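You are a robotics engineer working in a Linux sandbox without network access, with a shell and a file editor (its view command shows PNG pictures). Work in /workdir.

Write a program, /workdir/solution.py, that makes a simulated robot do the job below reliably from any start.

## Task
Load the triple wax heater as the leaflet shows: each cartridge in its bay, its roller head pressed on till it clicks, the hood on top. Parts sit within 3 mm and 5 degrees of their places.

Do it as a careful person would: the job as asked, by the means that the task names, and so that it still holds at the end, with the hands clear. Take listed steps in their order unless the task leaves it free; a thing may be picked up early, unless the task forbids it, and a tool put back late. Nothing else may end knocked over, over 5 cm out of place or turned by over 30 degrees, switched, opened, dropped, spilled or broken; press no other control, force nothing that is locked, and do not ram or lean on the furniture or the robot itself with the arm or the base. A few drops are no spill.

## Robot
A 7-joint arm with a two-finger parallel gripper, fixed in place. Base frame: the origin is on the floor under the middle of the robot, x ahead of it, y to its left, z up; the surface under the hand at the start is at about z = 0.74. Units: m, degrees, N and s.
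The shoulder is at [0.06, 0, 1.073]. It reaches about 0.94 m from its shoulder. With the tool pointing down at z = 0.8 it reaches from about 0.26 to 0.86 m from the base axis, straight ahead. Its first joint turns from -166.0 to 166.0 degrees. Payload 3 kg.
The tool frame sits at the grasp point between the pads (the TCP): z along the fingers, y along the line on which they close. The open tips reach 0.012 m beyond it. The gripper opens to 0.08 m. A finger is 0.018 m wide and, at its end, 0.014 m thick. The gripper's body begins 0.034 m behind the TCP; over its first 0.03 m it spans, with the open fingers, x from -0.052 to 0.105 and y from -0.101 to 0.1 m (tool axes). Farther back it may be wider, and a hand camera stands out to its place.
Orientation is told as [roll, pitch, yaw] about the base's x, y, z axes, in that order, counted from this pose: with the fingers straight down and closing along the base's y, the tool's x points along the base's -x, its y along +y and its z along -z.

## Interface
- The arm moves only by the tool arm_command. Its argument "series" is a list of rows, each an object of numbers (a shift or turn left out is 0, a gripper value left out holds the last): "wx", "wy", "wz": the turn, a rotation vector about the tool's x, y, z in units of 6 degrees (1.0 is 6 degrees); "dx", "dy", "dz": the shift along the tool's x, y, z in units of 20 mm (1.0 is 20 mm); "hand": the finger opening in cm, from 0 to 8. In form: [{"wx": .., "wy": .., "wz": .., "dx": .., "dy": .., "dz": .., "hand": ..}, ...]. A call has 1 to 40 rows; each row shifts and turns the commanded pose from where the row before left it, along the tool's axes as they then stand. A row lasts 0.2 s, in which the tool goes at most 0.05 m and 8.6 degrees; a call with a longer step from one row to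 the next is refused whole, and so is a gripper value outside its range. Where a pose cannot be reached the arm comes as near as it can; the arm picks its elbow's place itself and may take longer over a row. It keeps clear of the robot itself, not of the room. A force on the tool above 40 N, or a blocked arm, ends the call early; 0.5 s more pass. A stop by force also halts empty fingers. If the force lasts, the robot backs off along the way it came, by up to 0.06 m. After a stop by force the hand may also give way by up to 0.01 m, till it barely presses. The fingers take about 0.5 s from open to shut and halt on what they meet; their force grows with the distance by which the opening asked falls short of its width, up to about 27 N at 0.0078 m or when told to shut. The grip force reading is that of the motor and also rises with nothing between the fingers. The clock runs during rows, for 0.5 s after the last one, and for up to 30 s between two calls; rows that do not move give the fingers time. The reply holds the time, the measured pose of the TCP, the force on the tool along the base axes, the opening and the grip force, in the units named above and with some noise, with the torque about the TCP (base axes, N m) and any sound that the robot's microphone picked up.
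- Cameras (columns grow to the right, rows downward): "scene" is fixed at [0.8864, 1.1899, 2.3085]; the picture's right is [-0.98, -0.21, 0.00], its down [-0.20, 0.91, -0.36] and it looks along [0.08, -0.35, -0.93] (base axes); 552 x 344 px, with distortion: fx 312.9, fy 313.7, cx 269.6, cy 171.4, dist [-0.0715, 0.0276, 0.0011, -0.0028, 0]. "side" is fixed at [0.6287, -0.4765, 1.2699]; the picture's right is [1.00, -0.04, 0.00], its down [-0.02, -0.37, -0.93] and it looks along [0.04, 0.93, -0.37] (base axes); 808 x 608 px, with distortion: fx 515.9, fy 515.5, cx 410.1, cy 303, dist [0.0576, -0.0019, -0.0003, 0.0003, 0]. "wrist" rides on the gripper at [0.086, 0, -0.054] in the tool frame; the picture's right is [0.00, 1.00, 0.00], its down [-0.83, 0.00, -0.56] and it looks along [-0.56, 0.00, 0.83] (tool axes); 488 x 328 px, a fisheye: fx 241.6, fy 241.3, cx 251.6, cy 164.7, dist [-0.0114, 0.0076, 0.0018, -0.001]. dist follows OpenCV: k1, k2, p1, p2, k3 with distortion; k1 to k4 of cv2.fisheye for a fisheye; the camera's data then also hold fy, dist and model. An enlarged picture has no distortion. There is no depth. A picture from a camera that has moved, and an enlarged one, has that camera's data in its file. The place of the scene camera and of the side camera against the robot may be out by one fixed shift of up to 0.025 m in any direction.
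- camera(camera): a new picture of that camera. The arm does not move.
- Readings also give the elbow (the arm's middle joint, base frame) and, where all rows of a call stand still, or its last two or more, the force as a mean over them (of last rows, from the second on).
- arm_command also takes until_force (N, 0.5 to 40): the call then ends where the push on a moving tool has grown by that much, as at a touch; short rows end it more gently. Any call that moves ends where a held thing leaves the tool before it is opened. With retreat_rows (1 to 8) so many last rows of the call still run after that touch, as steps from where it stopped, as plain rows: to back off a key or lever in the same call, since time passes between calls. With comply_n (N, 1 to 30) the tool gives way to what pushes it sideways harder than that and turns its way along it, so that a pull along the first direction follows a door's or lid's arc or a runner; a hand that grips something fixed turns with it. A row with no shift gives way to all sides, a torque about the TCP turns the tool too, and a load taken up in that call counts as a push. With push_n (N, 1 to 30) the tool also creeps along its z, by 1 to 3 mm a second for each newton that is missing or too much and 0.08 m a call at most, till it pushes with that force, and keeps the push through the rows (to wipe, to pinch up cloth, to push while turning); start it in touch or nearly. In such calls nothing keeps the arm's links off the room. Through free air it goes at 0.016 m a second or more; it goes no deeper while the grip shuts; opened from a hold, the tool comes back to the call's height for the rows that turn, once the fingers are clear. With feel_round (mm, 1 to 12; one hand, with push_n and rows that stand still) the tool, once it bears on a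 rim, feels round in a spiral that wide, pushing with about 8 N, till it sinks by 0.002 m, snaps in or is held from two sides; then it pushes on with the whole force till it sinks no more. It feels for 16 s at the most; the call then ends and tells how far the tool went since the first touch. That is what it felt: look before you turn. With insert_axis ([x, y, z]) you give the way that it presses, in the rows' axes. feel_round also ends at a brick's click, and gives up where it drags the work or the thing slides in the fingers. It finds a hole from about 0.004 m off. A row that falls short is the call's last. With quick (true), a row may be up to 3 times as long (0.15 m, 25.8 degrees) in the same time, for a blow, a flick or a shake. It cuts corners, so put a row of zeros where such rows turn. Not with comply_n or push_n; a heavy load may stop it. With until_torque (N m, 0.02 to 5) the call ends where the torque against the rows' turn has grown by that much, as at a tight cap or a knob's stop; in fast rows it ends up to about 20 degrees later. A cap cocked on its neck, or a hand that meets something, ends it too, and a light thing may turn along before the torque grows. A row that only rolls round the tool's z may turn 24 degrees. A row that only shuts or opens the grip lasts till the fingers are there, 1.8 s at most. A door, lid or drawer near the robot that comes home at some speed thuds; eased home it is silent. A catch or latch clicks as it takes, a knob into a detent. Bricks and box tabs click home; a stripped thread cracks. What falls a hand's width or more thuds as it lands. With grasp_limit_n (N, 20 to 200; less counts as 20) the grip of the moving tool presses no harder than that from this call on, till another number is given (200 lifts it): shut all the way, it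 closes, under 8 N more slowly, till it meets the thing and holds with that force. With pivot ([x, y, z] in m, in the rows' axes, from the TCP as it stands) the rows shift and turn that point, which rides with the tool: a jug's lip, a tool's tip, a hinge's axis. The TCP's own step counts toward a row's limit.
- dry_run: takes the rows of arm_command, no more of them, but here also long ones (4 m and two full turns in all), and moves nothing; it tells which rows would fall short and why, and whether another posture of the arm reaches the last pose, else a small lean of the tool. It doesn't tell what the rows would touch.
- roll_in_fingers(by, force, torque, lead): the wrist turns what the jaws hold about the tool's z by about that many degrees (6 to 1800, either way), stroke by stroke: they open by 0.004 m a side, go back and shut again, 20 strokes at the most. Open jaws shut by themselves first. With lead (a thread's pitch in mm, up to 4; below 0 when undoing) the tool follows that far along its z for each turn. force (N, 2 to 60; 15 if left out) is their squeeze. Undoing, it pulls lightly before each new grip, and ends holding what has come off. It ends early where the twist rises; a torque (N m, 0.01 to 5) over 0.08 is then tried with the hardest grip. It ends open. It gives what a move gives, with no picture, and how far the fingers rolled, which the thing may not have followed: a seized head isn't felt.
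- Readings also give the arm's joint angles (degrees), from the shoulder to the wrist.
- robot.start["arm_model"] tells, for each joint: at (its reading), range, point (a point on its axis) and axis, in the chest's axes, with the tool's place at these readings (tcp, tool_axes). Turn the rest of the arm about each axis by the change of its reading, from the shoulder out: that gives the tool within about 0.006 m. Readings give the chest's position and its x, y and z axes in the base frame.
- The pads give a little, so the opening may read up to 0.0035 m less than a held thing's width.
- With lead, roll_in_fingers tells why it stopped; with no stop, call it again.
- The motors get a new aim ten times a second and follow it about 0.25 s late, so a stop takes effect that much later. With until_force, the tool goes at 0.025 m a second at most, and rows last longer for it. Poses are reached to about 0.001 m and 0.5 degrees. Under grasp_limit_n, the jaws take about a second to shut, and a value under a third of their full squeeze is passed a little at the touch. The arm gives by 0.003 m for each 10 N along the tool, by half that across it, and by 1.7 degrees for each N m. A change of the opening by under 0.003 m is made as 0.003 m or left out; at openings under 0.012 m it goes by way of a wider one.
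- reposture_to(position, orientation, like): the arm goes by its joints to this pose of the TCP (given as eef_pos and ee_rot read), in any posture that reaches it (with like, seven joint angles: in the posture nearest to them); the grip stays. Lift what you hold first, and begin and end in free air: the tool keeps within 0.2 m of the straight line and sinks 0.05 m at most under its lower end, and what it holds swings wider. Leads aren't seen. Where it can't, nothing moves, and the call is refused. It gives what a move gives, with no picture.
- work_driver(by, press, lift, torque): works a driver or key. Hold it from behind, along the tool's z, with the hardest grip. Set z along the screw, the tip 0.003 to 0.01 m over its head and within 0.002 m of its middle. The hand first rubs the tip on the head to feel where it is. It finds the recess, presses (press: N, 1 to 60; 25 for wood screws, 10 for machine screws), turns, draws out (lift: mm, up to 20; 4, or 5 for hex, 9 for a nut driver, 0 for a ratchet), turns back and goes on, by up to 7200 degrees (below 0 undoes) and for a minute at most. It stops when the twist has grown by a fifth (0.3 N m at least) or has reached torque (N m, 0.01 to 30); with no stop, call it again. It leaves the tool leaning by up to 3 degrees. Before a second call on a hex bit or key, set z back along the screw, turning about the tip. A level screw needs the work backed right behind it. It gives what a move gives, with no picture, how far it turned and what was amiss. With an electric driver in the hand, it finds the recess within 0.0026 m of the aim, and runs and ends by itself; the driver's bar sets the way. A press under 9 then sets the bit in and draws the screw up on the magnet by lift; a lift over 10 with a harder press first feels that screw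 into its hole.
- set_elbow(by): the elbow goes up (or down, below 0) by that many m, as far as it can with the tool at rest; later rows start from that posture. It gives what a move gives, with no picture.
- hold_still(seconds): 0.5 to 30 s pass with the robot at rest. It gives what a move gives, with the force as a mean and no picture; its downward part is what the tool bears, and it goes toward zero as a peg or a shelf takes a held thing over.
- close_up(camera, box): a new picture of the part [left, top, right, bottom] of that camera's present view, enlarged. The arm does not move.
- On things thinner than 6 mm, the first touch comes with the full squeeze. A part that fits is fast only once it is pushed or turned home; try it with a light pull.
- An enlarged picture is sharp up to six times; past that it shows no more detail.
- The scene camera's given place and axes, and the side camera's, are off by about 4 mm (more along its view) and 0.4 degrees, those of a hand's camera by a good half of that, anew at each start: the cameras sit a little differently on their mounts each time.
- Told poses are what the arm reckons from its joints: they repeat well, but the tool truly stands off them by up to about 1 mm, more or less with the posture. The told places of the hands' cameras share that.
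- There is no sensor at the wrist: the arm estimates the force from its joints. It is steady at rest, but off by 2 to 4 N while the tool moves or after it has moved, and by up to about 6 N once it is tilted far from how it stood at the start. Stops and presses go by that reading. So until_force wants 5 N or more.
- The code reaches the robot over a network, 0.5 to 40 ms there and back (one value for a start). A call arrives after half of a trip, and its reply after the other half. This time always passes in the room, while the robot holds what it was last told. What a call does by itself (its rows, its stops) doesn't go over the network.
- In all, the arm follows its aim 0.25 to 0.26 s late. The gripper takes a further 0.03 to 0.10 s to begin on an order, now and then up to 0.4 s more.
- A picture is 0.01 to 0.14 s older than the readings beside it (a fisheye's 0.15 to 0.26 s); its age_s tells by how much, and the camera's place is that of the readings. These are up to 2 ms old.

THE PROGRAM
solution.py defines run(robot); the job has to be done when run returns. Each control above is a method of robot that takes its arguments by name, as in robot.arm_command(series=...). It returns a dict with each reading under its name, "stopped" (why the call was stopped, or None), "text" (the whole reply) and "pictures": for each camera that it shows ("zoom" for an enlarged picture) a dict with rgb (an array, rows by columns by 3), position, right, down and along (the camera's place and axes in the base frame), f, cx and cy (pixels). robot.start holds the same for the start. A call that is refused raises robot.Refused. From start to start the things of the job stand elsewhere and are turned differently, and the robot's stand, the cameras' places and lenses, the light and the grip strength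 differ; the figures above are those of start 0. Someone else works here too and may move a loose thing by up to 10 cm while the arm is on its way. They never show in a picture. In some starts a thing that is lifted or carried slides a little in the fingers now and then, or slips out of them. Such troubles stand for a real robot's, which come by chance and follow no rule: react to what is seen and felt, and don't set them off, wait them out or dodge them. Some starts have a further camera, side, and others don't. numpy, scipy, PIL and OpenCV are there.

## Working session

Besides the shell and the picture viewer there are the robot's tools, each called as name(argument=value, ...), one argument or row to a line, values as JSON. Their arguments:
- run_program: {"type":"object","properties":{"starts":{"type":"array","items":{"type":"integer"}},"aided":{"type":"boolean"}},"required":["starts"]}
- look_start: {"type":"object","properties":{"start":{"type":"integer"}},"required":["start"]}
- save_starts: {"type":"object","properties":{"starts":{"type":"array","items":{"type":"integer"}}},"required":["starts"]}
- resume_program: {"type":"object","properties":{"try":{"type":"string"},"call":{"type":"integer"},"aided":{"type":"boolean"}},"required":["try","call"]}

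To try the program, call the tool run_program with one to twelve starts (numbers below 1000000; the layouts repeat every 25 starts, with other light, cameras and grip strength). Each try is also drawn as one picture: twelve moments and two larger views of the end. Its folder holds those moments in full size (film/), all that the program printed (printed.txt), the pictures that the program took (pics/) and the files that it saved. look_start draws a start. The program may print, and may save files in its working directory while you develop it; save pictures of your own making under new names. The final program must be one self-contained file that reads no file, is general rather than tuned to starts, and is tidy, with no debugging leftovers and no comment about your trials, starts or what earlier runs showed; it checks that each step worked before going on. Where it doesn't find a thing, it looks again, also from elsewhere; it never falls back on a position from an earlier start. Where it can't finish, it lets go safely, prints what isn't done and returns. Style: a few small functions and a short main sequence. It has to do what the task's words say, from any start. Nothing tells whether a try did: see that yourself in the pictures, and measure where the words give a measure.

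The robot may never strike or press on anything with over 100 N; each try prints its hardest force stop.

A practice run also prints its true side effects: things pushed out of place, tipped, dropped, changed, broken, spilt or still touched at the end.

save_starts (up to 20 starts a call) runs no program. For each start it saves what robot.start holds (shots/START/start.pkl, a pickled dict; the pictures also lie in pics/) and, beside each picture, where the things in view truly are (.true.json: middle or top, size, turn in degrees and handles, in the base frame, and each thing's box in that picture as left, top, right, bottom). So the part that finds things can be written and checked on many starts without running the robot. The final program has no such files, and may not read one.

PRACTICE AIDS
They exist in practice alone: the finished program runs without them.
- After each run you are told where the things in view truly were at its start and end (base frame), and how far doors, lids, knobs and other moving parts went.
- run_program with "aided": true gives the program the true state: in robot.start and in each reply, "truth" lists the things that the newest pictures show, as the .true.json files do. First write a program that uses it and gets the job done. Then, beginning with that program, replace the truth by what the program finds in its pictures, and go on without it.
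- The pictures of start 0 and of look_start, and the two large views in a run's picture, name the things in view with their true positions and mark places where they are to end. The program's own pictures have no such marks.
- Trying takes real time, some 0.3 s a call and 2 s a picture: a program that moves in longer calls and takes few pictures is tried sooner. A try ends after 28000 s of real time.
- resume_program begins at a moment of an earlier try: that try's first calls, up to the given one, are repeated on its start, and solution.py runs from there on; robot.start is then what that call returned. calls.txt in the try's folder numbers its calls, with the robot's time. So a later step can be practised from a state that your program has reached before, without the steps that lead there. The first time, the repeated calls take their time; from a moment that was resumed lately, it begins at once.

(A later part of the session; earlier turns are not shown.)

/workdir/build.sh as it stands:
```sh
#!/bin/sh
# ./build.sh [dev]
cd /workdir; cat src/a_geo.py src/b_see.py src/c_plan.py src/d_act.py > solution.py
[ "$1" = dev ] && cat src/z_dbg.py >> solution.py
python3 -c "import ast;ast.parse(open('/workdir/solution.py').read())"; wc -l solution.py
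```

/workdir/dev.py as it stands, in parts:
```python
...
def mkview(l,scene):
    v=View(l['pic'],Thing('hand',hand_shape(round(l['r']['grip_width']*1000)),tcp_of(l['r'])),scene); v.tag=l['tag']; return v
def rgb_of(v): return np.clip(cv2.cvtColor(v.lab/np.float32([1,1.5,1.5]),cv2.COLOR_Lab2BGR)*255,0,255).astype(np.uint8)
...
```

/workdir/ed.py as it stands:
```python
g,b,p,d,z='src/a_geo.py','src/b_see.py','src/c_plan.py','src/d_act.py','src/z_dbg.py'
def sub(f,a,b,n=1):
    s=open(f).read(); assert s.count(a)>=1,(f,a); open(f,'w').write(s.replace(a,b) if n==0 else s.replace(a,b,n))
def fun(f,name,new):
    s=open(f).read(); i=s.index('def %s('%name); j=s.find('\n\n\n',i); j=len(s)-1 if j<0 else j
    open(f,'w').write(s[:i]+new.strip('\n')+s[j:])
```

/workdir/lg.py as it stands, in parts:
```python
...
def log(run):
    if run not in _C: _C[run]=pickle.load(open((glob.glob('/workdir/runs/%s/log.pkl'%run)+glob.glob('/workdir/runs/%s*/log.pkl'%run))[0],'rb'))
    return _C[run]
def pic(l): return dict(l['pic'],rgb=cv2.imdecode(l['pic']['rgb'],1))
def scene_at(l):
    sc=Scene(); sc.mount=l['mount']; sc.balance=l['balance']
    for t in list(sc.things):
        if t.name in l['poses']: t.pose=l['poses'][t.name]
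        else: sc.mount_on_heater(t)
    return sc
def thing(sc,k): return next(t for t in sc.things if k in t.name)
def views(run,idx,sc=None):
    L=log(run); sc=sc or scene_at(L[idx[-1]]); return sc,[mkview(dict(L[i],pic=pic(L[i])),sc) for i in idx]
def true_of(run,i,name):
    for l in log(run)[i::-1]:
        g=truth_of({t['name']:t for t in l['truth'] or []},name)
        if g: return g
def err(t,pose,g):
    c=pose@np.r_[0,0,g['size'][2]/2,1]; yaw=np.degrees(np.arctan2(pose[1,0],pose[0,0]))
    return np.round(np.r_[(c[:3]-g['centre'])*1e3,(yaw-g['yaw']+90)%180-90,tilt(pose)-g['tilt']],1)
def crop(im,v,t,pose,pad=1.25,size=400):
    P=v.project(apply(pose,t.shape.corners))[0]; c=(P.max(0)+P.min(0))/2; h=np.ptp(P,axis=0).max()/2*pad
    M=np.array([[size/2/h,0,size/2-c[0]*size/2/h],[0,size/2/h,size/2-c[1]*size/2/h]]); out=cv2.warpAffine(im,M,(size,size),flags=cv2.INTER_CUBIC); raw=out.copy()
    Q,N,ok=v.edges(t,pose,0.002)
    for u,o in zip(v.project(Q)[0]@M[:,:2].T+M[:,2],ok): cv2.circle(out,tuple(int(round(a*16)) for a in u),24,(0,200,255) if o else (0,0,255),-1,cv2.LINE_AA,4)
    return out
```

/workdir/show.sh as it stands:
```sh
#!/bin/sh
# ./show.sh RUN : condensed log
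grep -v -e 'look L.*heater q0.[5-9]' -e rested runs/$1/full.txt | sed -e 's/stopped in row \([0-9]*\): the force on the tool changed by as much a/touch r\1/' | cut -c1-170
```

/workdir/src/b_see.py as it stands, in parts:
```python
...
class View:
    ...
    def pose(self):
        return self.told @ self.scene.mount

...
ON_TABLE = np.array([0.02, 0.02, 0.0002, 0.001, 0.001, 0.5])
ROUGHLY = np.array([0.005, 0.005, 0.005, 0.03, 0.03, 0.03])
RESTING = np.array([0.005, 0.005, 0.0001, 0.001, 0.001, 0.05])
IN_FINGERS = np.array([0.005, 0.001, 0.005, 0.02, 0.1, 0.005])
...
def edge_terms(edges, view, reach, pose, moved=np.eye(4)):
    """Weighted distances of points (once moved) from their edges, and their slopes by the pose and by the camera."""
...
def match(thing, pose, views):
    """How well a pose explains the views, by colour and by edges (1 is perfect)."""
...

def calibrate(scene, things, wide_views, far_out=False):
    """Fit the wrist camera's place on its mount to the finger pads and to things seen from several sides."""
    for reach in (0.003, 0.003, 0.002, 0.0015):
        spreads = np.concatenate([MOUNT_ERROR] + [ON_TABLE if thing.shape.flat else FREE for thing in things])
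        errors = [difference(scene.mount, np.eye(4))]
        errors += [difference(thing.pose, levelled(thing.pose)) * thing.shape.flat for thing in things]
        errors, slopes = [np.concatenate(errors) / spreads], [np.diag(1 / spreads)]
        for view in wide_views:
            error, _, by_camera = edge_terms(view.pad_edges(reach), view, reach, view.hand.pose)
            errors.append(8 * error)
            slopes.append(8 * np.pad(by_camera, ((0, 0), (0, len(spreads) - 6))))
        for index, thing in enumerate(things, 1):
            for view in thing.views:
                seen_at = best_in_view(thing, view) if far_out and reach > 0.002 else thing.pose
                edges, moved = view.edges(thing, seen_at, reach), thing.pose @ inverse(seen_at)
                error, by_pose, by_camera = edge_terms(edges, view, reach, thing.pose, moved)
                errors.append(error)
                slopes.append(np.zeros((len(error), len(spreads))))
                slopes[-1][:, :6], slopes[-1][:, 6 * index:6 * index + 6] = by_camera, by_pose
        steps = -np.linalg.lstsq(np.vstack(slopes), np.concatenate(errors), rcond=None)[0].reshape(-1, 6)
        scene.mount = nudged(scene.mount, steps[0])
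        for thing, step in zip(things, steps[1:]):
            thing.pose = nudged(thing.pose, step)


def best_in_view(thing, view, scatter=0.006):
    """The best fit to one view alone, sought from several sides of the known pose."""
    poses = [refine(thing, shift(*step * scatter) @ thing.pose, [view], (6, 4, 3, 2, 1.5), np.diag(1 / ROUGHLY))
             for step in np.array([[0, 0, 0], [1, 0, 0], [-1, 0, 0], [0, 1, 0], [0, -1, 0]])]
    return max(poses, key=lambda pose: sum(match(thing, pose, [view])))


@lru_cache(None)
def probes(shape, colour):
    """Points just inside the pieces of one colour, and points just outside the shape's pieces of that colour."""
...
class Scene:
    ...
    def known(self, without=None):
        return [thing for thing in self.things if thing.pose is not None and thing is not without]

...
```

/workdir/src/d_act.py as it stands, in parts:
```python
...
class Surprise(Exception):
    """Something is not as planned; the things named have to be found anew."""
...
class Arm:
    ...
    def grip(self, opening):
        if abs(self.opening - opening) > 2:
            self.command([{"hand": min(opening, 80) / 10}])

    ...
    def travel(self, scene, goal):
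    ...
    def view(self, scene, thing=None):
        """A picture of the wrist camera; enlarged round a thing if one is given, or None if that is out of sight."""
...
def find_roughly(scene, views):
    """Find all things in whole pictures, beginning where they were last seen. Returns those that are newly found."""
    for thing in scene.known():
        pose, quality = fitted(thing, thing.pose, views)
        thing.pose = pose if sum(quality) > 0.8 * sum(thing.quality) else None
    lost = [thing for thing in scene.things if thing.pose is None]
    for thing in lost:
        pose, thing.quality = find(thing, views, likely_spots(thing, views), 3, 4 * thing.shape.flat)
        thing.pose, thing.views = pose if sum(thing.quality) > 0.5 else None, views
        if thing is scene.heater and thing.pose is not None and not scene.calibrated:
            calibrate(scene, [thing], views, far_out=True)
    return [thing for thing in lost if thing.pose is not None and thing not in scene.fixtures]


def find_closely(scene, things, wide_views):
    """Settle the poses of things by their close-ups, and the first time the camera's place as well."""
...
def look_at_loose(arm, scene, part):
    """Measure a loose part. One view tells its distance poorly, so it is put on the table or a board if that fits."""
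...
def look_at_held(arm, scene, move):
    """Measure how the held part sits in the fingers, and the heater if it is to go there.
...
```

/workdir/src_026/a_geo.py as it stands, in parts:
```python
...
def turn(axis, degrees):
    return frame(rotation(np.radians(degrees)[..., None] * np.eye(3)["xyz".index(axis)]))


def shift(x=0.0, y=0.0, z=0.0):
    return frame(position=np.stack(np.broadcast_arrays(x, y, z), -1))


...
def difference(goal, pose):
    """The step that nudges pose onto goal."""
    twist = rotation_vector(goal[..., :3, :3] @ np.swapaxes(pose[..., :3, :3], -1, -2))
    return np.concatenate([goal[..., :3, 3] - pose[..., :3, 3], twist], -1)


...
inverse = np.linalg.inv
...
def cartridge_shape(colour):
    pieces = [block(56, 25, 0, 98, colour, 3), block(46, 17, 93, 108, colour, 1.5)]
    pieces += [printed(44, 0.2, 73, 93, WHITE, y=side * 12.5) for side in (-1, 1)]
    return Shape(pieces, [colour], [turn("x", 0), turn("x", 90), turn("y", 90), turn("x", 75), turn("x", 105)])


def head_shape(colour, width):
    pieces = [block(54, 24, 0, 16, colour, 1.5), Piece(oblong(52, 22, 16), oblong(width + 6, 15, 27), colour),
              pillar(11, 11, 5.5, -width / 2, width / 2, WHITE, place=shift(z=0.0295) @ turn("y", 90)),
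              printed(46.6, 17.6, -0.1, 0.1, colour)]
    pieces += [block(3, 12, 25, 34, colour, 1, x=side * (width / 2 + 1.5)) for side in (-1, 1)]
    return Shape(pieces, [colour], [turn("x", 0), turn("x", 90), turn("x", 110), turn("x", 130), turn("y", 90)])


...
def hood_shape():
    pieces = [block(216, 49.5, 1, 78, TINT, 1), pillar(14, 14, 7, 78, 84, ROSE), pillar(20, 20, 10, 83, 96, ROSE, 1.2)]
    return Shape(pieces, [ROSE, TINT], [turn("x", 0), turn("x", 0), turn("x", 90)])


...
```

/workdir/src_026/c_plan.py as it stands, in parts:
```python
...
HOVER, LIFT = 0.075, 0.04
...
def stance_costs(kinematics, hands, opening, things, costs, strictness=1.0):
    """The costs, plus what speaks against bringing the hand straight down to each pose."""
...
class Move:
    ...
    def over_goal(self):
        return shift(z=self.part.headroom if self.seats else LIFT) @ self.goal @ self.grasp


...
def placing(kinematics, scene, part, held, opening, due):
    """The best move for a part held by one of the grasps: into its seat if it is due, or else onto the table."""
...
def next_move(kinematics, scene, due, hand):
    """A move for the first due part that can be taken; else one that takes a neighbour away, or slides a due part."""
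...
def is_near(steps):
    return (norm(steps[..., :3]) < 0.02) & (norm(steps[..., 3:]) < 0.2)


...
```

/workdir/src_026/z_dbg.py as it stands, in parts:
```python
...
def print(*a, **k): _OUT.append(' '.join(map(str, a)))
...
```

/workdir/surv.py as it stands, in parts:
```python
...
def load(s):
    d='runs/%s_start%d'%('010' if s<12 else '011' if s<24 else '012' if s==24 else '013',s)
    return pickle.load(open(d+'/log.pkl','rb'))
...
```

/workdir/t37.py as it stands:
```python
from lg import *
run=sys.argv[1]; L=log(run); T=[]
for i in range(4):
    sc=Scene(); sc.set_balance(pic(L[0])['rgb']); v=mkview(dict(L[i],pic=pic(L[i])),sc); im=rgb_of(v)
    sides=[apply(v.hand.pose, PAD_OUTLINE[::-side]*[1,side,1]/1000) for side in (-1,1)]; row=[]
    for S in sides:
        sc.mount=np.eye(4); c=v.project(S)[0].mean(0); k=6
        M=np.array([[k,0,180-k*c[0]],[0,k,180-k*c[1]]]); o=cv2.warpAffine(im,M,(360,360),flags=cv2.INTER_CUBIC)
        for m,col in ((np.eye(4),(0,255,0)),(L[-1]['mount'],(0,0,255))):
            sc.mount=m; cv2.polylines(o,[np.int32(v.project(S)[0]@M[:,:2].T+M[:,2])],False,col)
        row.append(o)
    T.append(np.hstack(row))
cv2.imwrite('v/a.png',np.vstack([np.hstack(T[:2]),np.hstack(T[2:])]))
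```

```bash
cd /workdir && cp src/b_see.py v/b_with_farout.py && python3 - <<'E'
from ed import *
sub(b,"def calibrate(scene, things, wide_views, far_out=False):","def calibrate(scene, things, wide_views):")
sub(b,'''                seen_at = best_in_view(thing, view) if far_out and reach > 0.002 else thing.pose
                edges, moved = view.edges(thing, seen_at, reach), thing.pose @ inverse(seen_at)
                error, by_pose, by_camera = edge_terms(edges, view, reach, thing.pose, moved)
''','''                error, by_pose, by_camera = edge_terms(view.edges(thing, thing.pose, reach), view, reach, thing.pose)
''')
sub(d,'''        if thing is scene.heater and thing.pose is not None and not scene.calibrated:
            calibrate(scene, [thing], views, far_out=True)
''','')
E
time python3 t24.py 026,025,024,023,022,021,020,019,018 | sed 's/ \[[^]]*\] \[[^]]*\]//'
```

```text
018_start58 [-0.5 -2.6 -0.4 -0.2 -0.  -0. ] was [-0.5 -2.6 -0.4 -0.2 -0.  -0. ] med 1.3 cpu 11 
018_start50 [ 0.4  2.6 -1.4  0.  -0.1  0.1] was [ 0.5  2.5 -1.4  0.  -0.1  0.1] med 1.0 cpu 13 
018_start59 [-0.3 -2.8 -0.2 -0.1 -0.1  0.1] was [-0.3 -2.9 -0.1 -0.1 -0.1  0.1] med 1.0 cpu 12 
018_start61 [-0.7 -2.   0.5 -0.2  0.1 -0. ] was [-0.7 -2.   0.6 -0.2  0.1 -0. ] med 0.6 cpu 14 
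019_start65 [ 0.5 -1.8 -2.  -0.2  0.2 -0. ] was [ 0.5 -1.8 -2.  -0.2  0.2 -0. ] med 1.4 cpu 13 
019_start68 [-0.7  0.9  1.2 -0.1  0.1 -0.1] was [-0.7  0.9  1.2 -0.1  0.1 -0.1] med 1.2 cpu 12 
019_start72 [-0.4 -1.  -2.2  0.   0.   0.1] was [-0.4 -1.  -2.2 -0.   0.   0.1] med 1.7 cpu 12 honey cartridge(4) [-1.3  1.3  2.6  0.4  0.2]
019_start69 [-0.6 -0.1 -1.7 -0.1 -0.1  0.3] was [ 3.   1.7  3.   0.  -0.5  0.3] med 2.3 cpu 18 honey cartridge(3) [-0.3  1.3 -5.7  0.2  0.6] | rose cartridge(3) [-3.6  1.6 -1.   0.9  0.4] | aloe cartridge(2) [-2.3  0.1 -1.  69.5  0.1]
020_start74 [-1.9  0.1 -4.4 -0.3  0.   0.1] was [-1.8 -0.1 -4.4 -0.3  0.   0.1] med 1.7 cpu 16 
020_start75 [ 1.9 -1.4  3.5 -0.1 -0.1 -0.1] was [ 1.8 -1.5  3.5 -0.1 -0.1 -0.1] med 1.1 cpu 14 
020_start77 [ 0.5 -0.3 -0.9 -0.1 -0.2  0.2] was [ 0.6 -0.2 -0.9 -0.1 -0.2  0.2] med 1.4 cpu 16 
020_start78 [ 0.6 -0.9  0.4 -0.3  0.   0. ] was [ 0.6 -1.1  0.5 -0.4 -0.   0. ] med 1.7 cpu 15 
021_start80 [-0.6 -2.2 -0.6 -0.1 -0.1  0.2] was [-0.6 -2.2 -0.6 -0.1 -0.1  0.2] med 1.1 cpu 11 
020_start79 [ 1.3  0.5  2.3 -0.1  0.   0.1] was [ 1.3  0.5  2.3 -0.2  0.   0.1] med 0.6 cpu 13 
021_start81 [-0.1  0.2 -4.6 -0.1  0.1 -0.1] was [-0.1  0.2 -4.6 -0.1  0.1 -0.1] med 0.7 cpu 12 
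021_start82 [-2.3  0.5 -1.3 -0.2  0.1 -0.2] was [-2.6  0.4 -1.2 -0.2  0.2 -0.3] med 2.7 cpu 19 honey cartridge(3) [-2.5 -0.1 -0.4  1.9  0.3] | aloe cartridge(4) [-2.5  0.5 -1.5 -0.2  0.3] | hood(4) [ 0.   2.1 -2.   0.7  0.4] | narrow head(3) [-0.8  2.2 -3.2  0.3 -0.7] | wide head(4) [ 0.   1.3 -2.6  0.5  0.2]
021_start84 [ 1.6  0.7 -0.6  0.  -0.3  0. ] was [ 1.6  0.7 -0.6  0.  -0.3  0. ] med 2.6 cpu 17 honey cartridge(3) [-2.9 -1.5 -0.9  0.2  0.2] | rose cartridge(4) [-2.6 -0.6 -0.9 -0.   0.4] | aloe cartridge(4) [-2.1 -1.1 -1.  -0.2  0.3] | hood(4) [-2.1  1.  -2.1 -0.1  0.5] | medium head(4) [-2.6  0.2 -0.2 -0.   0.7] | narrow head(5) [-2.4  0.7 -0.2  0.2 -0. ]
021_start86 [-0.3 -2.3  1.5 -0.2 -0.2  0. ] was [-0.3 -2.3  1.5 -0.2 -0.2  0.1] med 1.2 cpu 16 
021_start87 [-3.6  0.4 -2.9 -0.2  0.1 -0.2] was [-3.9  0.2 -2.8 -0.3  0.2 -0.3] med 2.1 cpu 21 aloe cartridge(4) [-1.6 -1.1 -1.7 -0.4  0.5] | wide head(5) [-0.9  0.4 -4.1 -0.1  0.2]
022_start85 [-1.5 -2.2  2.2 -0.1 -0.1 -0.2] was [-1.5 -2.2  2.2 -0.1 -0.1 -0.2] med 1.0 cpu 16 
022_start88 [-1.6  0.5 -1.6  0.1 -0.   0.2] was [-1.6  0.5 -1.6  0.2 -0.   0.2] med 1.1 cpu 17 
022_start89 [-0.1 -0.1 -0.7 -0.1 -0.  -0.2] was [-0.1 -0.2 -0.6 -0.1 -0.  -0.2] med 0.5 cpu 16 
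022_start91 [-1.7 -0.   2.1 -0.2  0.1  0.1] was [-1.7 -0.   2.1 -0.2  0.1  0.1] med 1.0 cpu 14 
022_start90 [-0.2  1.2  0.3 -0.1  0.   0.2] was [-0.2  1.2  0.3 -0.1  0.1  0.2] med 0.8 cpu 17 
022_start93 [ 1.9 -0.6  2.8 -0.1  0.   0. ] was [ 1.9 -0.6  2.8 -0.1  0.   0. ] med 1.5 cpu 13 
022_start92 [ 1.  -1.   0.2 -0.  -0.1  0.2] was [ 1.  -0.9  0.2 -0.  -0.1  0.2] med 0.5 cpu 15 
023_start101 [-0.2 -3.1  0.4 -0.1  0.1  0.1] was [-0.2 -3.2  0.4 -0.2  0.1  0.1] med 1.1 cpu 15 
023_start94 [-2.5 -0.8  0.5 -0.   0.  -0.2] was [-2.5 -0.9  0.6 -0.1  0.  -0.3] med 1.0 cpu 16 
023_start98 [-2.   1.   3.9 -0.1 -0.2 -0. ] was [-2.1  0.9  3.9 -0.2 -0.1  0. ] med 1.1 cpu 14 
023_start96 [-2.   2.3 -6.4 -0.2  0.  -0.2] was [-2.1  2.2 -6.3 -0.3  0.  -0.2] med 1.6 cpu 18 
024_start104 [ 0.3  0.3  3.6  0.1 -0.1  0.1] was [ 0.3  0.2  3.6  0.  -0.1  0.1] med 1.2 cpu 15 
023_start99 [ 0.6 -1.9  2.3 -0.3  0.1 -0.2] was [ 0.5 -1.9  2.3 -0.3  0.1 -0.3] med 1.2 cpu 18 
024_start105 [ 0.3  1.5 -4.2 -0.1  0.1  0.1] was [ 0.3  1.5 -4.2 -0.1  0.1  0.1] med 0.8 cpu 13 
024_start107 [-0.3  0.4 -0.9 -0.   0.  -0. ] was [-0.4  0.3 -0.9 -0.   0.1 -0. ] med 0.6 cpu 13 
024_start109 [-0.3 -0.5  1.2 -0.   0.1  0.2] was [-0.4 -0.5  1.2 -0.   0.1  0.2] med 1.0 cpu 14 
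025_start111 [-0.2 -2.1  0.3  0.1  0.1 -0.1] was [-0.6 -2.1  0.3  0.1  0.2 -0.2] med 0.8 cpu 16 
025_start112 [-1.1  3.2  3.1 -0.2  0.1  0. ] was [-1.1  3.2  3.1 -0.2  0.1  0.1] med 0.7 cpu 14 
025_start113 [-3.1  3.4  1.2 -0.1  0.1  0.2] was [-1.8  0.4  1.1 -0.4  0.1  0.2] med 0.7 cpu 16 
025_start124 [-2.9 -0.2  2.  -0.  -0.1  0. ] was [-2.9 -0.3  2.  -0.1 -0.1  0. ] med 1.1 cpu 13 
025_start123 [-2.   2.1 -3.3 -0.1 -0.1  0.1] was [-1.9  2.1 -3.2 -0.2 -0.1  0.1] med 1.8 cpu 19 hood(4) [-1.9  1.3 -1.6  0.1  0.5]
026_start116 [ 2.5 -1.7 -2.5 -0.2  0.2 -0.1] was [ 2.4 -1.7 -2.4 -0.3  0.2 -0.1] med 0.9 cpu 20 
026_start110 [-1.5  0.3 -1.3 -0.1  0.2 -0.1] was [-1.5  0.3 -1.3 -0.1  0.3 -0.1] med 1.3 cpu 22 
026_start120 [ 0.9 -0.1 -2.6 -0.  -0.3 -0.2] was [ 1.  -0.1 -2.6 -0.  -0.4 -0.2] med 1.2 cpu 22 
026_start125 [-2.4 -0.8  6.6 -0.2 -0.1  0.2] was [ 2.2 -4.5  0.8 -0.9 -0.5  0.1] med 0.8 cpu 23 
026_start126 [-2.4  2.  -0.9  0.  -0.3  0.1] was [-2.3  2.  -1.   0.  -0.3  0.2] med 1.5 cpu 22 
026_start127 [-1.  -0.5 -1.3  0.1 -0.1  0.3] was [-0.9 -0.5 -1.2  0.1 -0.1  0.4] med 1.2 cpu 21 
026_start128 [ 1.4  0.3  2.4  0.1 -0.1 -0.1] was [ 1.4  0.3  2.4  0.1 -0.1 -0.1] med 0.9 cpu 12 
026_start129 [ 2.1  1.9  1.8 -0.2  0.1  0.2] was [ 2.   1.8  1.9 -0.3  0.2  0.2] med 1.2 cpu 21 heater(3) [ 2.6 -0.2  0.1  0.3  0. ]
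real	6m35.746s
user	12m28.248s
sys	0m17.309s
```

```bash
cd /workdir && cp src/b_see.py v/b_plain.py; cp src/d_act.py v/d_plain.py; python3 - <<'E'
from ed import *
sub(d,'''    return [thing for thing in lost if thing.pose is not None and thing not in scene.fixtures]''','''        if thing is scene.heater and thing.pose is not None and not scene.calibrated:
            calibrate(scene, [thing], views)
    return [thing for thing in lost if thing.pose is not None and thing not in scene.fixtures]''')
E
python3 t24.py 019_start69,021_start82,021_start84,021_start87; cp v/b_with_farout.py src/b_see.py; sed -i 's/calibrate(scene, \[thing\], views)/calibrate(scene, [thing], views, far_out=True)/' src/d_act.py;  python3 t24.py 019_start69,021_start82,021_start84,021_start87; python3 t37.py 019_start69
```

```text
019_start69 [-0.7 -0.4 -2.1] [-0.7 -0.2 -1.7 -0.2  0.   0.3] [-0.4 -0.2 -1.7 -0.2 -0.1  0.3] was [ 3.   1.7  3.   0.  -0.5  0.3] med 1.5 cpu 20 
021_start82 [-1.9  0.7 -1. ] [-1.8  0.4 -1.2 -0.2 -0.1 -0.1] [-2.3  0.4 -1.2 -0.2  0.1 -0.2] was [-2.6  0.4 -1.2 -0.2  0.2 -0.3] med 2.2 cpu 26 aloe cartridge(4) [-2.3  0.6 -0.8 -0.1  0.3] | hood(4) [-0.2  2.2 -1.2  0.9  0.6] | narrow head(3) [-0.5  2.  -1.7  0.5  0.1]
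021_start84 [ 0.9  0.9 -0.5] [ 1.   0.5 -0.6 -0.1 -0.  -0. ] [ 1.6  0.7 -0.6  0.  -0.3  0. ] was [ 1.6  0.7 -0.6  0.  -0.3  0. ] med 2.6 cpu 22 honey cartridge(3) [-2.9 -1.5 -0.9  0.2  0.2] | rose cartridge(4) [-2.6 -0.5 -0.9 -0.   0.5] | aloe cartridge(4) [-2.2 -1.1 -1.  -0.1  0.3] | hood(4) [-2.1  1.  -2.1 -0.1  0.5] | medium head(4) [-2.6  0.2 -0.2 -0.   0.7] | narrow head(5) [-2.4  0.7 -0.1  0.2  0.1]
021_start87 [-3.1  0.7 -3. ] [-4.   0.2 -2.8 -0.3  0.3 -0.2] [-3.8  0.2 -2.8 -0.3  0.2 -0.3] was [-3.9  0.2 -2.8 -0.3  0.2 -0.3] med 1.2 cpu 18 
019_start69 [-0.7 -0.4 -2.1] [-0.6 -0.5 -1.5 -0.4 -0.1  0.3] [-0.3 -0.4 -1.6 -0.3 -0.2  0.3] was [ 3.   1.7  3.   0.  -0.5  0.3] med 1.6 cpu 18 
021_start82 [-1.9  0.7 -1. ] [-2.8  0.1 -1.1 -0.4  0.3 -0.3] [-2.6  0.3 -1.2 -0.3  0.2 -0.3] was [-2.6  0.4 -1.2 -0.2  0.2 -0.3] med 2.7 cpu 23 honey cartridge(3) [-2.6  0.6 -0.4  0.2  0.1] | rose cartridge(3) [-2.   1.5 -1.1  0.4  0.2] | aloe cartridge(4) [-2.7  0.8 -0.7 -0.   0.3] | hood(4) [-0.5  2.6 -0.9  0.8  0.3] | narrow head(3) [-1.2  2.2 -1.7  0.4 -0. ]
021_start84 [ 0.9  0.9 -0.5] [ 0.8  0.6 -0.6 -0.   0.1 -0.1] [ 1.5  0.7 -0.6  0.  -0.2  0. ] was [ 1.6  0.7 -0.6  0.  -0.3  0. ] med 2.6 cpu 24 honey cartridge(3) [-3.1 -1.4 -0.9  0.2  0.2] | rose cartridge(4) [-2.9 -0.3 -0.7  0.6  0.4] | aloe cartridge(4) [-2.2 -1.1 -1.  -0.4  0.3] | hood(4) [-2.   1.1 -2.3 -0.1  0.3] | medium head(4) [-2.5  0.2 -0.6  0.   0.7] | narrow head(5) [-2.5  0.7 -0.3  0.3 -0.2]
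021_start87 [-3.1  0.7 -3. ] [-4.2 -0.  -2.7 -0.4  0.4 -0.2] [-3.9  0.2 -2.8 -0.3  0.2 -0.3] was [-3.9  0.2 -2.8 -0.3  0.2 -0.3] med 1.3 cpu 22 
```

```bash
cd /workdir && cp v/b_plain.py src/b_see.py; sed -i 's/, far_out=True)/)/' src/d_act.py; python3 - <<'E'
from ed import *
s=open(b).read(); i=s.index('def best_in_view'); j=s.index('@lru_cache(None)\ndef probes'); open(b,'w').write(s[:i]+s[j:])
sub(b,"ROUGHLY = np.array([0.005, 0.005, 0.005, 0.03, 0.03, 0.03])\n","")
fun(b,'edge_terms','''
def edge_terms(edges, view, reach, pose):
    """Weighted distances of points from their edges, and their slopes by the pose and by the camera's place."""
    points, planes, found = edges
    eye, axes = view.pose[:3, 3], view.pose[:3, :3]
    errors = (planes * (points - eye)).sum(1)
    weight = found / np.sqrt(1 + (3 * errors / reach) ** 2) / 0.001
    by_pose = np.c_[planes, np.cross(points - pose[:3, 3], planes)]
    by_camera = -np.c_[planes @ axes, np.cross(points - eye, planes) @ axes]
    return errors * weight, by_pose * weight[:, None], by_camera * weight[:, None]
''')
E
grep -n 'ROUGHLY\|far_out\|best_in_view' src/*; ./build.sh dev; ./show.sh 026_start110 | awk '/TAKE.*hood/{f=1} f' | grep -v '^         [lrc]' | cut -c1-170
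```

```text
1812 solution.py
[ 762] TAKE #472 hood t0 c1.6 w20/40 l6>6 SEAT q [  21.   56.   11.   57.  -11.   63. -170.]
[ 771]    holds 19 33.8
[ 771]   #479 ['heard: thud'] stopped in row 21: the held thing left the tool; the command [1.0, -0.5, 0.2]
Looking again: the hood slipped out of the fingers.
[ 807] survey #502 mount [-1.5  0.3 -1.3 -0.1  0.3 -0.1]
         heater [0.415 0.588 0.818] t0 q0.63 0.60 err(0.6 -1.1 -0.0 y-0.3 t0.0)
         hood [0.446 0.493 0.764] t89 q0.70 0.55 err(-1.1 -1.4 -1.0 y-0.3 t-1.1)
[ 818]    look L151 #507 hood q0.78 0.78 d1.6mm 0.4deg err(0.1 -2.1 -1.9 y-0.1 t-1.2)
[ 818] TAKE #507 hood t89 c-3.0 w0/0 l7>8 t89 [0.42 0.4 ] q [ 43.  32.   8. 101.  -5.  55. -50.]
[ 823]   #510 [] touch r2 [-0.6, -0.4, 1.4]
Looking again: the hood has been slid aside.
[ 861] survey #536 mount [-1.5  0.3 -1.3 -0.1  0.3 -0.1]
         heater [0.414 0.588 0.818] t0 q0.64 0.61 err(0.4 -1.2 0.1 y-0.3 t0.0)
         hood [0.399 0.451 0.763] t88 q0.67 0.55 err(-1.9 0.5 -2.1 y0.7 t-1.9)
[ 872]    look L160 #541 hood q0.79 0.79 d1.8mm 1.5deg err(-1.1 0.1 -3.6 y-0.4 t-2.1)
[ 872] TAKE #541 hood t88 c-4.5 w0/0 l9>9 t88 [0.39 0.35] q [ 49.  20.   5. 121. -11.  46. -12.]
[ 876]   #544 [] touch r1 [-1.1, -3.2, 1.0]
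Looking again: the hood has been slid aside.
[ 914] survey #570 mount [-1.5  0.3 -1.3 -0.1  0.3 -0.1]
         heater [0.414 0.588 0.818] t0 q0.63 0.58 err(0.4 -1.1 0.1 y-0.2 t0.0)
         hood [0.367 0.395 0.764] t89 q0.61 0.65 err(-0.8 -0.5 -0.9 y0.0 t-1.1)
[ 925]    look L169 #575 hood q0.79 0.67 d3.9mm 2.1deg err(2.2 -1.3 1.3 y-0.2 t0.5)
Looking again: the hood is not as expected.
[ 958] survey #598 mount [-1.5  0.3 -1.3 -0.1  0.3 -0.1]
         heater [0.414 0.588 0.818] t0 q0.63 0.61 err(0.2 -1.2 0.0 y-0.3 t0.0)
         hood [0.367 0.395 0.764] t89 q0.61 0.66 err(-0.7 -0.5 -0.5 y-0.0 t-0.9)
[ 968]    look L177 #602 hood q0.69 0.81 d1.1mm 2.6deg err(-1.0 -1.4 -1.1 y-1.0 t-0.1)
[ 979]    look L179 #606 hood q0.69 0.81 d1.9mm 3.4deg err(-2.7 -2.1 -1.7 y0.1 t3.1)
[ 987]    look L181 #610 hood q0.58 0.80 d2.8mm 2.3deg err(-0.2 -1.1 -2.4 y-0.6 t3.7)
[ 987] TAKE #610 hood t94 c-6.5 w0/0 l12>10 t93 [0.39 0.32] q [ 72.  15. -21. 130.  13.  47.  70.]
[ 992]   #613 [] touch r1 [-0.2, -2.0, 2.8]
Looking again: the hood has been slid aside.
[1031] survey #639 mount [-1.5  0.3 -1.3 -0.1  0.3 -0.1]
         heater [0.414 0.588 0.818] t0 q0.62 0.60 err(0.5 -1.1 -0.1 y-0.4 t0.0)
         hood [0.366 0.37  0.765] t90 q0.61 0.65 err(-1.2 -1.5 -0.3 y-0.2 t-0.5)
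[1038]    look L190 #644 hood q0.80 0.82 d2.3mm 1.4deg err(0.0 -1.5 -2.3 y0.1 t-1.6)
[1051]    look L192 #650 hood q0.72 0.79 d0.6mm 1.4deg err(0.1 -1.6 -1.6 y0.0 t-0.2)
[1064]    look L194 #656 hood q0.80 0.82 d0.4mm 1.2deg err(-0.3 -1.5 -1.8 y0.1 t-1.4)
[1076]    look L196 #662 hood q0.73 0.76 d0.5mm 1.5deg err(0.0 -1.7 -1.4 y-0.1 t0.1)
[1088]    look L198 #667 hood q0.80 0.83 d1.7mm 1.7deg err(-0.2 -1.4 -3.1 y0.1 t-1.6)
Looking again: no grasp of the hood holds up to a look.
[1120] survey #690 mount [-1.5  0.3 -1.3 -0.1  0.3 -0.1]
         heater [0.414 0.588 0.818] t0 q0.64 0.61 err(0.4 -1.1 0.1 y-0.4 t0.0)
         hood [0.366 0.37  0.765] t90 q0.61 0.68 err(-1.0 -1.2 -0.4 y-0.2 t-0.3)
[1127]    look L207 #695 hood q0.80 0.81 d2.1mm 1.6deg err(0.0 -1.6 -2.2 y0.1 t-1.6)
[1140]    look L209 #701 hood q0.72 0.80 d2.0mm 3.0deg err(0.4 -3.6 -2.4 y-1.8 t0.6)
[1151]    look L211 #706 hood q0.80 0.82 d2.0mm 2.9deg err(-0.2 -1.6 -2.2 y0.2 t-1.5)
[1163]    look L213 #711 hood q0.74 0.76 d1.2mm 1.5deg err(0.3 -1.5 -1.1 y0.1 t-0.0)
[1176]    look L215 #717 hood q0.80 0.80 d1.0mm 1.6deg err(0.2 -1.6 -2.1 y0.1 t-1.6)
Looking again: no grasp of the hood holds up to a look.
[1208] survey #740 mount [-1.5  0.3 -1.3 -0.1  0.3 -0.1]
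         heater [0.414 0.588 0.818] t0 q0.64 0.61 err(0.4 -1.2 -0.2 y-0.3 t0.0)
         hood [0.366 0.37  0.764] t89 q0.61 0.68 err(-1.0 -1.2 -0.7 y-0.1 t-0.8)
[1216]    look L224 #745 hood q0.81 0.82 d2.0mm 1.1deg err(0.3 -1.5 -2.3 y0.2 t-1.6)
[1228]    look L226 #751 hood q0.73 0.77 d1.0mm 1.5deg err(-0.0 -1.7 -1.4 y-0.0 t-0.1)
[1240]    look L228 #756 hood q0.80 0.81 d0.7mm 1.6deg err(0.2 -1.5 -2.1 y0.1 t-1.7)
[1252]    look L230 #761 hood q0.73 0.74 d0.5mm 1.9deg err(0.4 -2.0 -2.1 y0.2 t0.2)
[1264]    look L232 #766 hood q0.82 0.80 d0.8mm 1.9deg err(-0.2 -1.4 -2.2 y0.1 t-1.7)
Looking again: no grasp of the hood holds up to a look.
[1297] survey #789 mount [-1.5  0.3 -1.3 -0.1  0.3 -0.1]
         heater [0.415 0.588 0.818] t0 q0.63 0.61 err(1.0 -1.4 0.0 y-0.2 t0.0)
         hood [0.366 0.37  0.764] t89 q0.60 0.65 err(-1.1 -1.3 -0.9 y-0.1 t-1.3)
[1301] UNWIND [37.1, 19.2, -16.0, 86.3, 1.8, 74.9, -91.5] -> [23.9, -19.7, -0.9, 127.9, -0.2, 71.7, 0.3] None
[1316]    look L241 #797 hood q0.72 0.82 d3.0mm 2.6deg err(-0.1 -3.5 -2.8 y-1.5 t0.6)
[1316] TAKE #797 hood t91 c16.0 w20/40 l24>72 t0 [0.48 0.34] q [  44.   17.   14.  136.  -49.   35. -194.]
[1325]    holds 19 34.6
[1341]    look L243 #807 hood q0.58 0.86 d2.9mm 6.2deg err(-0.4 -0.3 -0.2 y-0.0 t0.2)
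[1346]   #810 [] touch r4 [-0.7, -3.5, -0.4]
[1347]    let go #810 off [-0.   0.1  1.2] [-0.1  0.2 -0.4] [-0.7, -3.5, -0.4]
[1355]    look L245 #816 hood q0.69 0.86 d1.1mm 0.4deg err(-1.0 -1.1 -1.1 y-0.4 t0.0)
[1355] TAKE #816 hood t0 c1.3 w20/40 l0>0 SEAT q [ 69.  14. -30. 129.  11.  40.  36.]
[1364]    holds 19 34.5
[1371]    look L247 #825 hood q0.82 0.80 d2.6mm 0.1deg err(-0.2 -0.5 -2.1 y0.0 t0.4)
[1377]    look L249 #828 hood q0.71 0.84 d0.4mm 0.1deg err(0.0 -1.2 -1.8 y0.0 t0.2)
[1381]   #830 [] touch r6 [0.0, -1.8, -1.7]
[1382]    push -> 5.7
[1400]   #832 [] touch r3 [-0.4, -1.4, -0.2]
[1401]    push -> -0.4
[1401]    let go #832 off [-0.4  2.9 -0.4] [ 0.7 -0.3 -0. ] [-0.4, -1.4, -0.2]
[1404]    seat L251 hood True q0.68 0.74 dz -0.4 click False
[1404] SEATED hood
The heater is loaded.
```

```bash
cd /workdir && python3 - <<'E'
from ed import *
fun(d,'approach','''
def has_room(arm, scene, move, pose, strictness):
    """Whether the hand can still come down to a pose of the part, if need be with less room than was planned."""
    hands, things = pose @ move.grasp[None], scene.known(move.part)
    return np.isfinite(stance_costs(arm.kinematics, hands, move.opening, things, np.zeros(1), strictness)[0])


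def is_over(arm, move):
    return move.goal is not None and is_near(difference(shift(z=HOVER) @ move.part.pose @ move.grasp, arm.pose))


def approach(arm, scene, due):
    """Bring the hand over the part that is to move next; returns the move once a look from there bears it out."""
    move = next_move(arm.kinematics, scene, due, arm.pose)
    for _ in range(5):
        planned, part, expected = move, move.part, move.part.pose
        if move.goal is None:
            raise Surprise(f"there is no way to take the {part.name}", part)
        arm.grip(move.opening)
        part.mishaps.append(expected @ move.grasp)
        arm.travel(scene, shift(z=HOVER) @ expected @ move.grasp)
        part.mishaps.pop()
        look_at_loose(arm, scene, part)
        if move.width > 0 or not is_near(5 * difference(part.pose, expected)):
            move = next_move(arm.kinematics, scene, due, arm.pose)
        if move.part is part and is_over(arm, move):
            return move
        if planned.width > 0 and is_over(arm, planned) and has_room(arm, scene, planned, part.pose, 0.75):
            return planned
    raise Surprise(f"no grasp of the {part.name} holds up to a look", part)
''')
fun(d,'carry','''
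def carry(arm, scene, due):
    """Bring the held part over its goal, which is chosen anew if it no longer suits how the part is held."""
    for _ in range(4):
        move = arm.held
        arm.travel(scene, move.over_goal())
        look_at_held(arm, scene, move)
        if not has_room(arm, scene, move, move.goal, 0.5):
            other = placing(arm.kinematics, scene, move.part, move.grip(), move.opening, due)
            arm.held = move if other.goal is None else other
        elif is_near(difference(move.over_goal(), arm.pose)):
            return move
    raise Surprise(f"there is no way to place the {move.part.name}")
''')
E
./build.sh dev; ./show.sh 026_start120 | grep -v '^         ' | awk '/TAKE.*narrow/{f=1} f' | head -50 | cut -c1-170; ./show.sh 026_start129 | grep -v '^         ' | grep -B7 -A3 'Looking again: the hand met\|not as exp' | cut -c1-170
```

```text
1821 solution.py
[ 484] TAKE #304 narrow head t90 c24.2 w54/74 l3>13 t100 [0.44 0.34] q [ 38.  30.   1. 113.   2.  41.  31.]
[ 494]    holds 54 42.1
[ 495]    look L100 #313 narrow head q0.89 0.88 d0.7mm 0.0deg err(-0.5 -0.1 -0.5 y0.0 t-0.2)
[ 498]   #316 [] touch r4 [-0.7, -0.4, 0.4]
[ 500]    let go #316 off [-0.4  0.1 -0.2] [ 0.4 -0.1 -0.3] [-0.7, -0.4, 0.4]
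[ 506]    look L102 #322 narrow head q0.86 0.88 d2.7mm 10.1deg err(-1.3 0.1 0.0 y-0.1 t0.1)
[ 506] TAKE #322 narrow head t110 c19.6 w54/74 l50>36 t24 [0.44 0.34] q [27. 43.  8. 93. 13. 90. 20.]
[ 515]    holds 54 41.9
[ 515]   #329 [] stopped in row 10: the held thing left the tool; the command [-2.5, 0.4, -1.2]
Looking again: the narrow head slipped out of the fingers.
[ 537] elbow [68.1, 28.8, 43.2, 79.4, -15.8, 78.7, 98.7] -> [75.1, 26.1, 33.2, 79.9, -10.4, 77.7, 95.7] None
[ 550] survey #353 mount [ 1.  -0.1 -2.6 -0.  -0.4 -0.2]
[ 557]    look L111 #358 narrow head q0.81 0.66 d8.2mm 5.0deg err(-1.3 -0.1 23.3 y-0.1 t-169.3)
Looking again: the narrow head is not as expected.
[ 588] survey #381 mount [ 1.  -0.1 -2.6 -0.  -0.4 -0.2]
[ 595]    look L120 #386 narrow head q0.81 0.66 d7.6mm 4.4deg err(-1.4 -0.2 23.0 y0.3 t-168.8)
[ 595] TAKE #386 narrow head t11 c0.9 w24/44 l11>0 SEAT q [ 46.  28.  -4. 114.  13.  48.   8.]
[ 605]    holds 23 41.7
[ 608]    look L122 #395 narrow head q0.79 0.68 d3.3mm 0.1deg err(-5.5 -5.7 22.0 y0.0 t-167.6)
[ 608]   #396 [] touch r3 [-0.2, 0.7, 1.3]
Looking again: the narrow head met something on its way down.
[ 617]   #400 [] touch r4 [-1.2, -0.6, 2.3]
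[ 620]    let go #400
[ 661] survey #435 mount [ 1.  -0.1 -2.6 -0.  -0.4 -0.2]
[ 677]    look L136 #441 narrow head q0.89 0.94 d0.9mm 2.7deg err(1.3 0.7 -1.2 y-0.0 t4.9)
[ 677] TAKE #441 narrow head t177 c26.1 w54/74 l56>23 t100 [0.04 0.66] q [ 64.  37.  25. 111. 101.  26.  37.]
[ 686]    holds 54 42.4
[ 692]    look L138 #450 narrow head q0.88 0.87 d1.9mm 0.0deg err(0.3 0.7 -0.6 y-2.4 t-1.0)
[ 697]    let go #453 off [-0.  -0.1  0.1] [-0.   0.1 -0.2] [-1.4, 0.4, -0.1]
[ 711]    look L140 #460 narrow head q0.80 0.95 d1.6mm 10.8deg err(0.6 -0.1 0.1 y0.4 t0.5)
[ 711] TAKE #460 narrow head t110 c16.1 w54/74 l35>57 t18 [0.08 0.66] q [  63.   55.   28.   77.    4.   73. -127.]
[ 720]    holds 53 42.0
[ 720]   #467 [] stopped in row 6: the held thing left the tool; the commande [-2.5, 0.1, 1.3]
Looking again: the narrow head slipped out of the fingers.
[ 745] elbow [47.7, 22.2, -35.6, 85.9, 9.2, 75.7, -95.7] -> [28.1, 19.1, -11.3, 86.1, -0.2, 75.2, -90.1] None
[ 766] survey #495 mount [ 1.  -0.1 -2.6 -0.  -0.4 -0.2]
[ 768] elbow [58.1, 24.9, 41.6, 84.0, -16.7, 77.4, -60.6] -> [69.0, 21.9, 27.2, 84.2, -10.2, 76.3, -64.3] None
[ 773]    look L150 #501 narrow head q0.80 0.93 d1.5mm 0.2deg err(0.6 0.3 0.1 y-0.3 t0.7)
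[ 773] TAKE #501 narrow head t111 c16.3 w54/74 l36>57 t18 [0.08 0.66] q [  60.   59.   36.   73.   -3.   76. -126.]
[ 782]    holds 53 41.9
[ 789]    look L152 #510 narrow head q0.79 0.90 d1.3mm 0.1deg err(0.1 0.3 -0.2 y0.0 t0.9)
[ 793]    let go #513 off [0.2 0.2 0.2] [ 0.2 -0.2  0.1] [-0.2, -0.7, 4.6]
[ 802]    look L154 #520 narrow head q0.79 0.83 d1.3mm 0.3deg err(0.3 -1.6 0.5 y0.3 t0.0)
[ 802] TAKE #520 narrow head t0 c1.3 w24/44 l0>0 SEAT q [ 73.  39.  17. 100. -16.  43. -22.]
[ 811]    holds 23 40.6
[ 815]    look L156 #529 narrow head q0.74 0.84 d1.2mm 0.1deg err(-0.7 -0.1 -1.1 y0.4 t0.3)
[ 818]    look L158 #532 narrow head q0.75 0.81 d1.7mm 0.1deg err(-1.6 -1.9 -0.5 y0.4 t0.2)
[ 820]   #534 ['heard: snap'] stopped in row 12: the force on the tool changed by as much  [-3.3, -2.4, 4.0]
[ 824]    push -> -0.0
[ 824]    let go #534 off [-0.7  0.8 -0. ] [-0.3  0.  -0. ] [-3.3, -2.4, 4.0]
Looking again: the honey cartridge slipped out of the fingers.
[ 183] elbow [47.0, 34.7, 39.4, 101.7, -2.3, 57.4, -106.2] -> [76.1, 28.4, 5.8, 101.1, 19.2, 59.5, -119.7] None
[ 203] elbow [66.9, 23.3, -39.2, 85.5, 11.5, 76.3, -97.0] -> [53.4, 20.2, -22.1, 85.8, 4.3, 75.5, -92.8] None
[ 217] survey #145 mount [ 2.   1.8  1.9 -0.3  0.2  0.2]
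[ 228]    look L57 #150 honey cartridge q0.82 0.96 d0.5mm 0.5deg err(0.3 -0.4 0.7 y-0.1 t-0.2)
[ 228] TAKE #150 honey cartridge t90 c10.5 w56/76 l18>72 t0 [0.08 0.62] q [  53.   47.   36.   95.  -14.   57. -122.]
[ 230]   #152 [] touch r4 [-1.0, 0.9, 2.3]
Looking again: the hand met something on its way down to the honey cartridge.
[ 235] elbow [51.9, 44.9, 37.3, 95.2, -13.9, 59.5, -121.6] -> [64.0, 40.0, 22.4, 95.5, -0.8, 58.3, -129.4] None
[ 269] survey #179 mount [ 2.   1.8  1.9 -0.3  0.2  0.2]
[ 276]    look L67 #184 honey cartridge q0.83 0.90 d0.2mm 0.5deg err(0.6 -0.3 0.7 y-0.5 t-0.3)
--
[ 402]    look L91 #269 wide head q0.83 0.82 d1.9mm 1.4deg err(0.3 -0.5 0.1 y0.1 t0.0)
[ 402] TAKE #269 wide head t110 c25.0 w54/74 l2>8 t100 [0.52 0.18] q [  44.   26.  -15.  123.    2.   30. -109.]
[ 411]    holds 54 37.1
[ 421]    look L93 #279 wide head q-0.07 0.94 d1.0mm 0.0deg err(0.6 0.3 0.2 y0.1 t-0.1)
[ 425]    let go #282 off [-0.1  0.1 -0.3] [ 0.1  0.  -0. ] [-1.2, -0.1, -0.9]
[ 428] elbow [79.1, 28.1, -51.9, 138.1, 33.2, 26.2, 50.6] -> [42.7, 17.1, -20.3, 139.7, -4.8, 21.9, 77.9] None
[ 436]    look L95 #289 wide head q0.86 0.67 d2.3mm 4.8deg err(-1.0 1.0 1.4 y-0.0 t-14.5)
Looking again: the wide head is not as expected.
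[ 458] elbow [86.4, 28.3, 40.9, 79.5, -14.8, 78.7, 98.3] -> [94.2, 25.6, 30.0, 79.8, -9.1, 77.8, 95.2] None
[ 478] survey #313 mount [ 2.   1.8  1.9 -0.3  0.2  0.2]
[ 484]    look L104 #318 wide head q0.74 0.91 d0.8mm 1.0deg err(0.4 -1.0 0.2 y0.1 t1.2)
```

```bash
cd /workdir && cat > t38.py <<'E'
from lg import *
def resurvey(run,i,name,outline):
    L=log(run); sc=scene_at(L[i]); sc.calibrated=True; sc.outline=outline; t=thing(sc,name); t.pose=None
    V=[mkview(dict(l,pic=pic(l)),sc) for l in L[i:i+4]]; found=find_roughly(sc,V); t.views=[]; j=i+4
    while L[j]['tag']=='close_up': t.views.append(mkview(dict(L[j],pic=pic(L[j])),sc)); j+=1
    find_closely(sc,[t],V); print(run,i,len(t.views),err(t,t.pose,true_of(run,j-1,t.name)),np.round(match(t,t.pose,t.views),2)); return sc,t
if __name__=='__main__':
    run='026_start120'; print([l['tag'][:2] for l in log(run)[100:122]]); O=pickle.load(open('fits/120.pkl','rb'))['outline']
    for i in (102,111,102,111): sc,t=resurvey(run,i,'narrow',O)
    cv2.imwrite('v/a.png',np.hstack([crop(rgb_of(v),v,t,t.pose,1.8) for v in t.views]))
E
python3 t38.py; python3 - <<'E'
from ed import *
sub(g,'''[turn("x", 0), turn("x", 90), turn("x", 110), turn("x", 130), turn("y", 90)])''','''[*turn("x", [0, 90, 110, 130, 180]), turn("y", 90)])''')
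sub(g,'''[turn("x", 0), turn("x", 90), turn("y", 90), turn("x", 75), turn("x", 105)])''','''[*turn("x", [0, 75, 90, 105]), turn("y", 90)])''')
sub(g,'''[turn("x", 0), turn("x", 0), turn("x", 90)])''','''turn("x", [0, 0, 90]))''')
E
python3 t38.py
```

```text
['ca', 'cl', 'ca', 'ca', 'ca', 'ca', 'cl', 'cl', 'cl', 'ca', 'cl', 'ca', 'ca', 'ca', 'ca', 'cl', 'cl', 'cl', 'ca', 'cl', 'ca', 'cl']
026_start120 102 3 [   2.1    0.2   15.8    0.9 -172.5] [0.78 0.46]
026_start120 111 3 [-0.6 -0.2 -0.  -0.2 -0.1] [0.88 0.94]
026_start120 102 3 [-0.5 -0.1  1.  -0.4 -0.6] [0.87 0.85]
026_start120 111 3 [-0.6 -0.2 -0.  -0.2 -0.1] [0.89 0.94]
['ca', 'cl', 'ca', 'ca', 'ca', 'ca', 'cl', 'cl', 'cl', 'ca', 'cl', 'ca', 'ca', 'ca', 'ca', 'cl', 'cl', 'cl', 'ca', 'cl', 'ca', 'cl']
026_start120 102 3 [-0.5 -0.1  1.  -0.4 -0.5] [0.87 0.85]
026_start120 111 3 [-0.6 -0.2 -0.  -0.2 -0.1] [0.88 0.94]
026_start120 102 3 [-0.6 -0.1  1.  -0.3 -0.5] [0.87 0.85]
026_start120 111 3 [-0.6 -0.2 -0.  -0.2 -0.1] [0.88 0.94]
```

View /workdir/v/a.png

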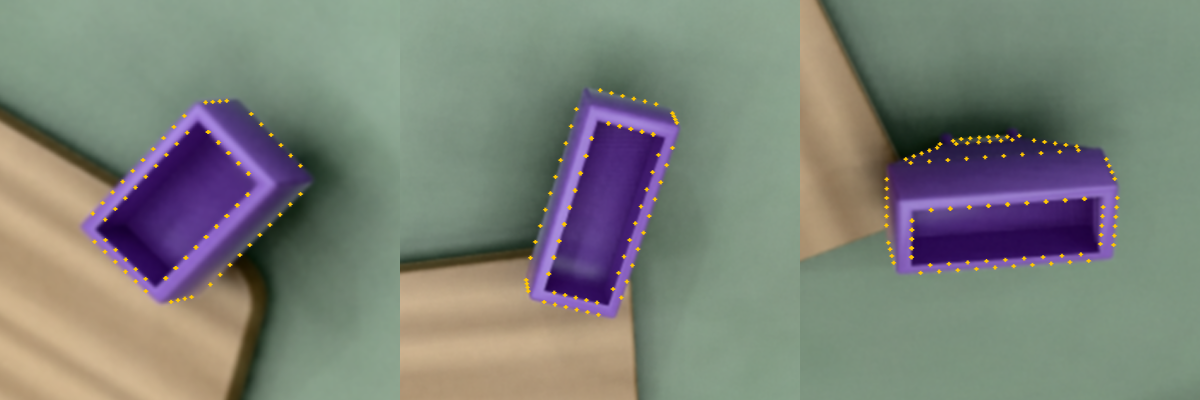

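```bash
cd /workdir && ./build.sh dev && cp -r src src_027
```

```text
1821 solution.py
```

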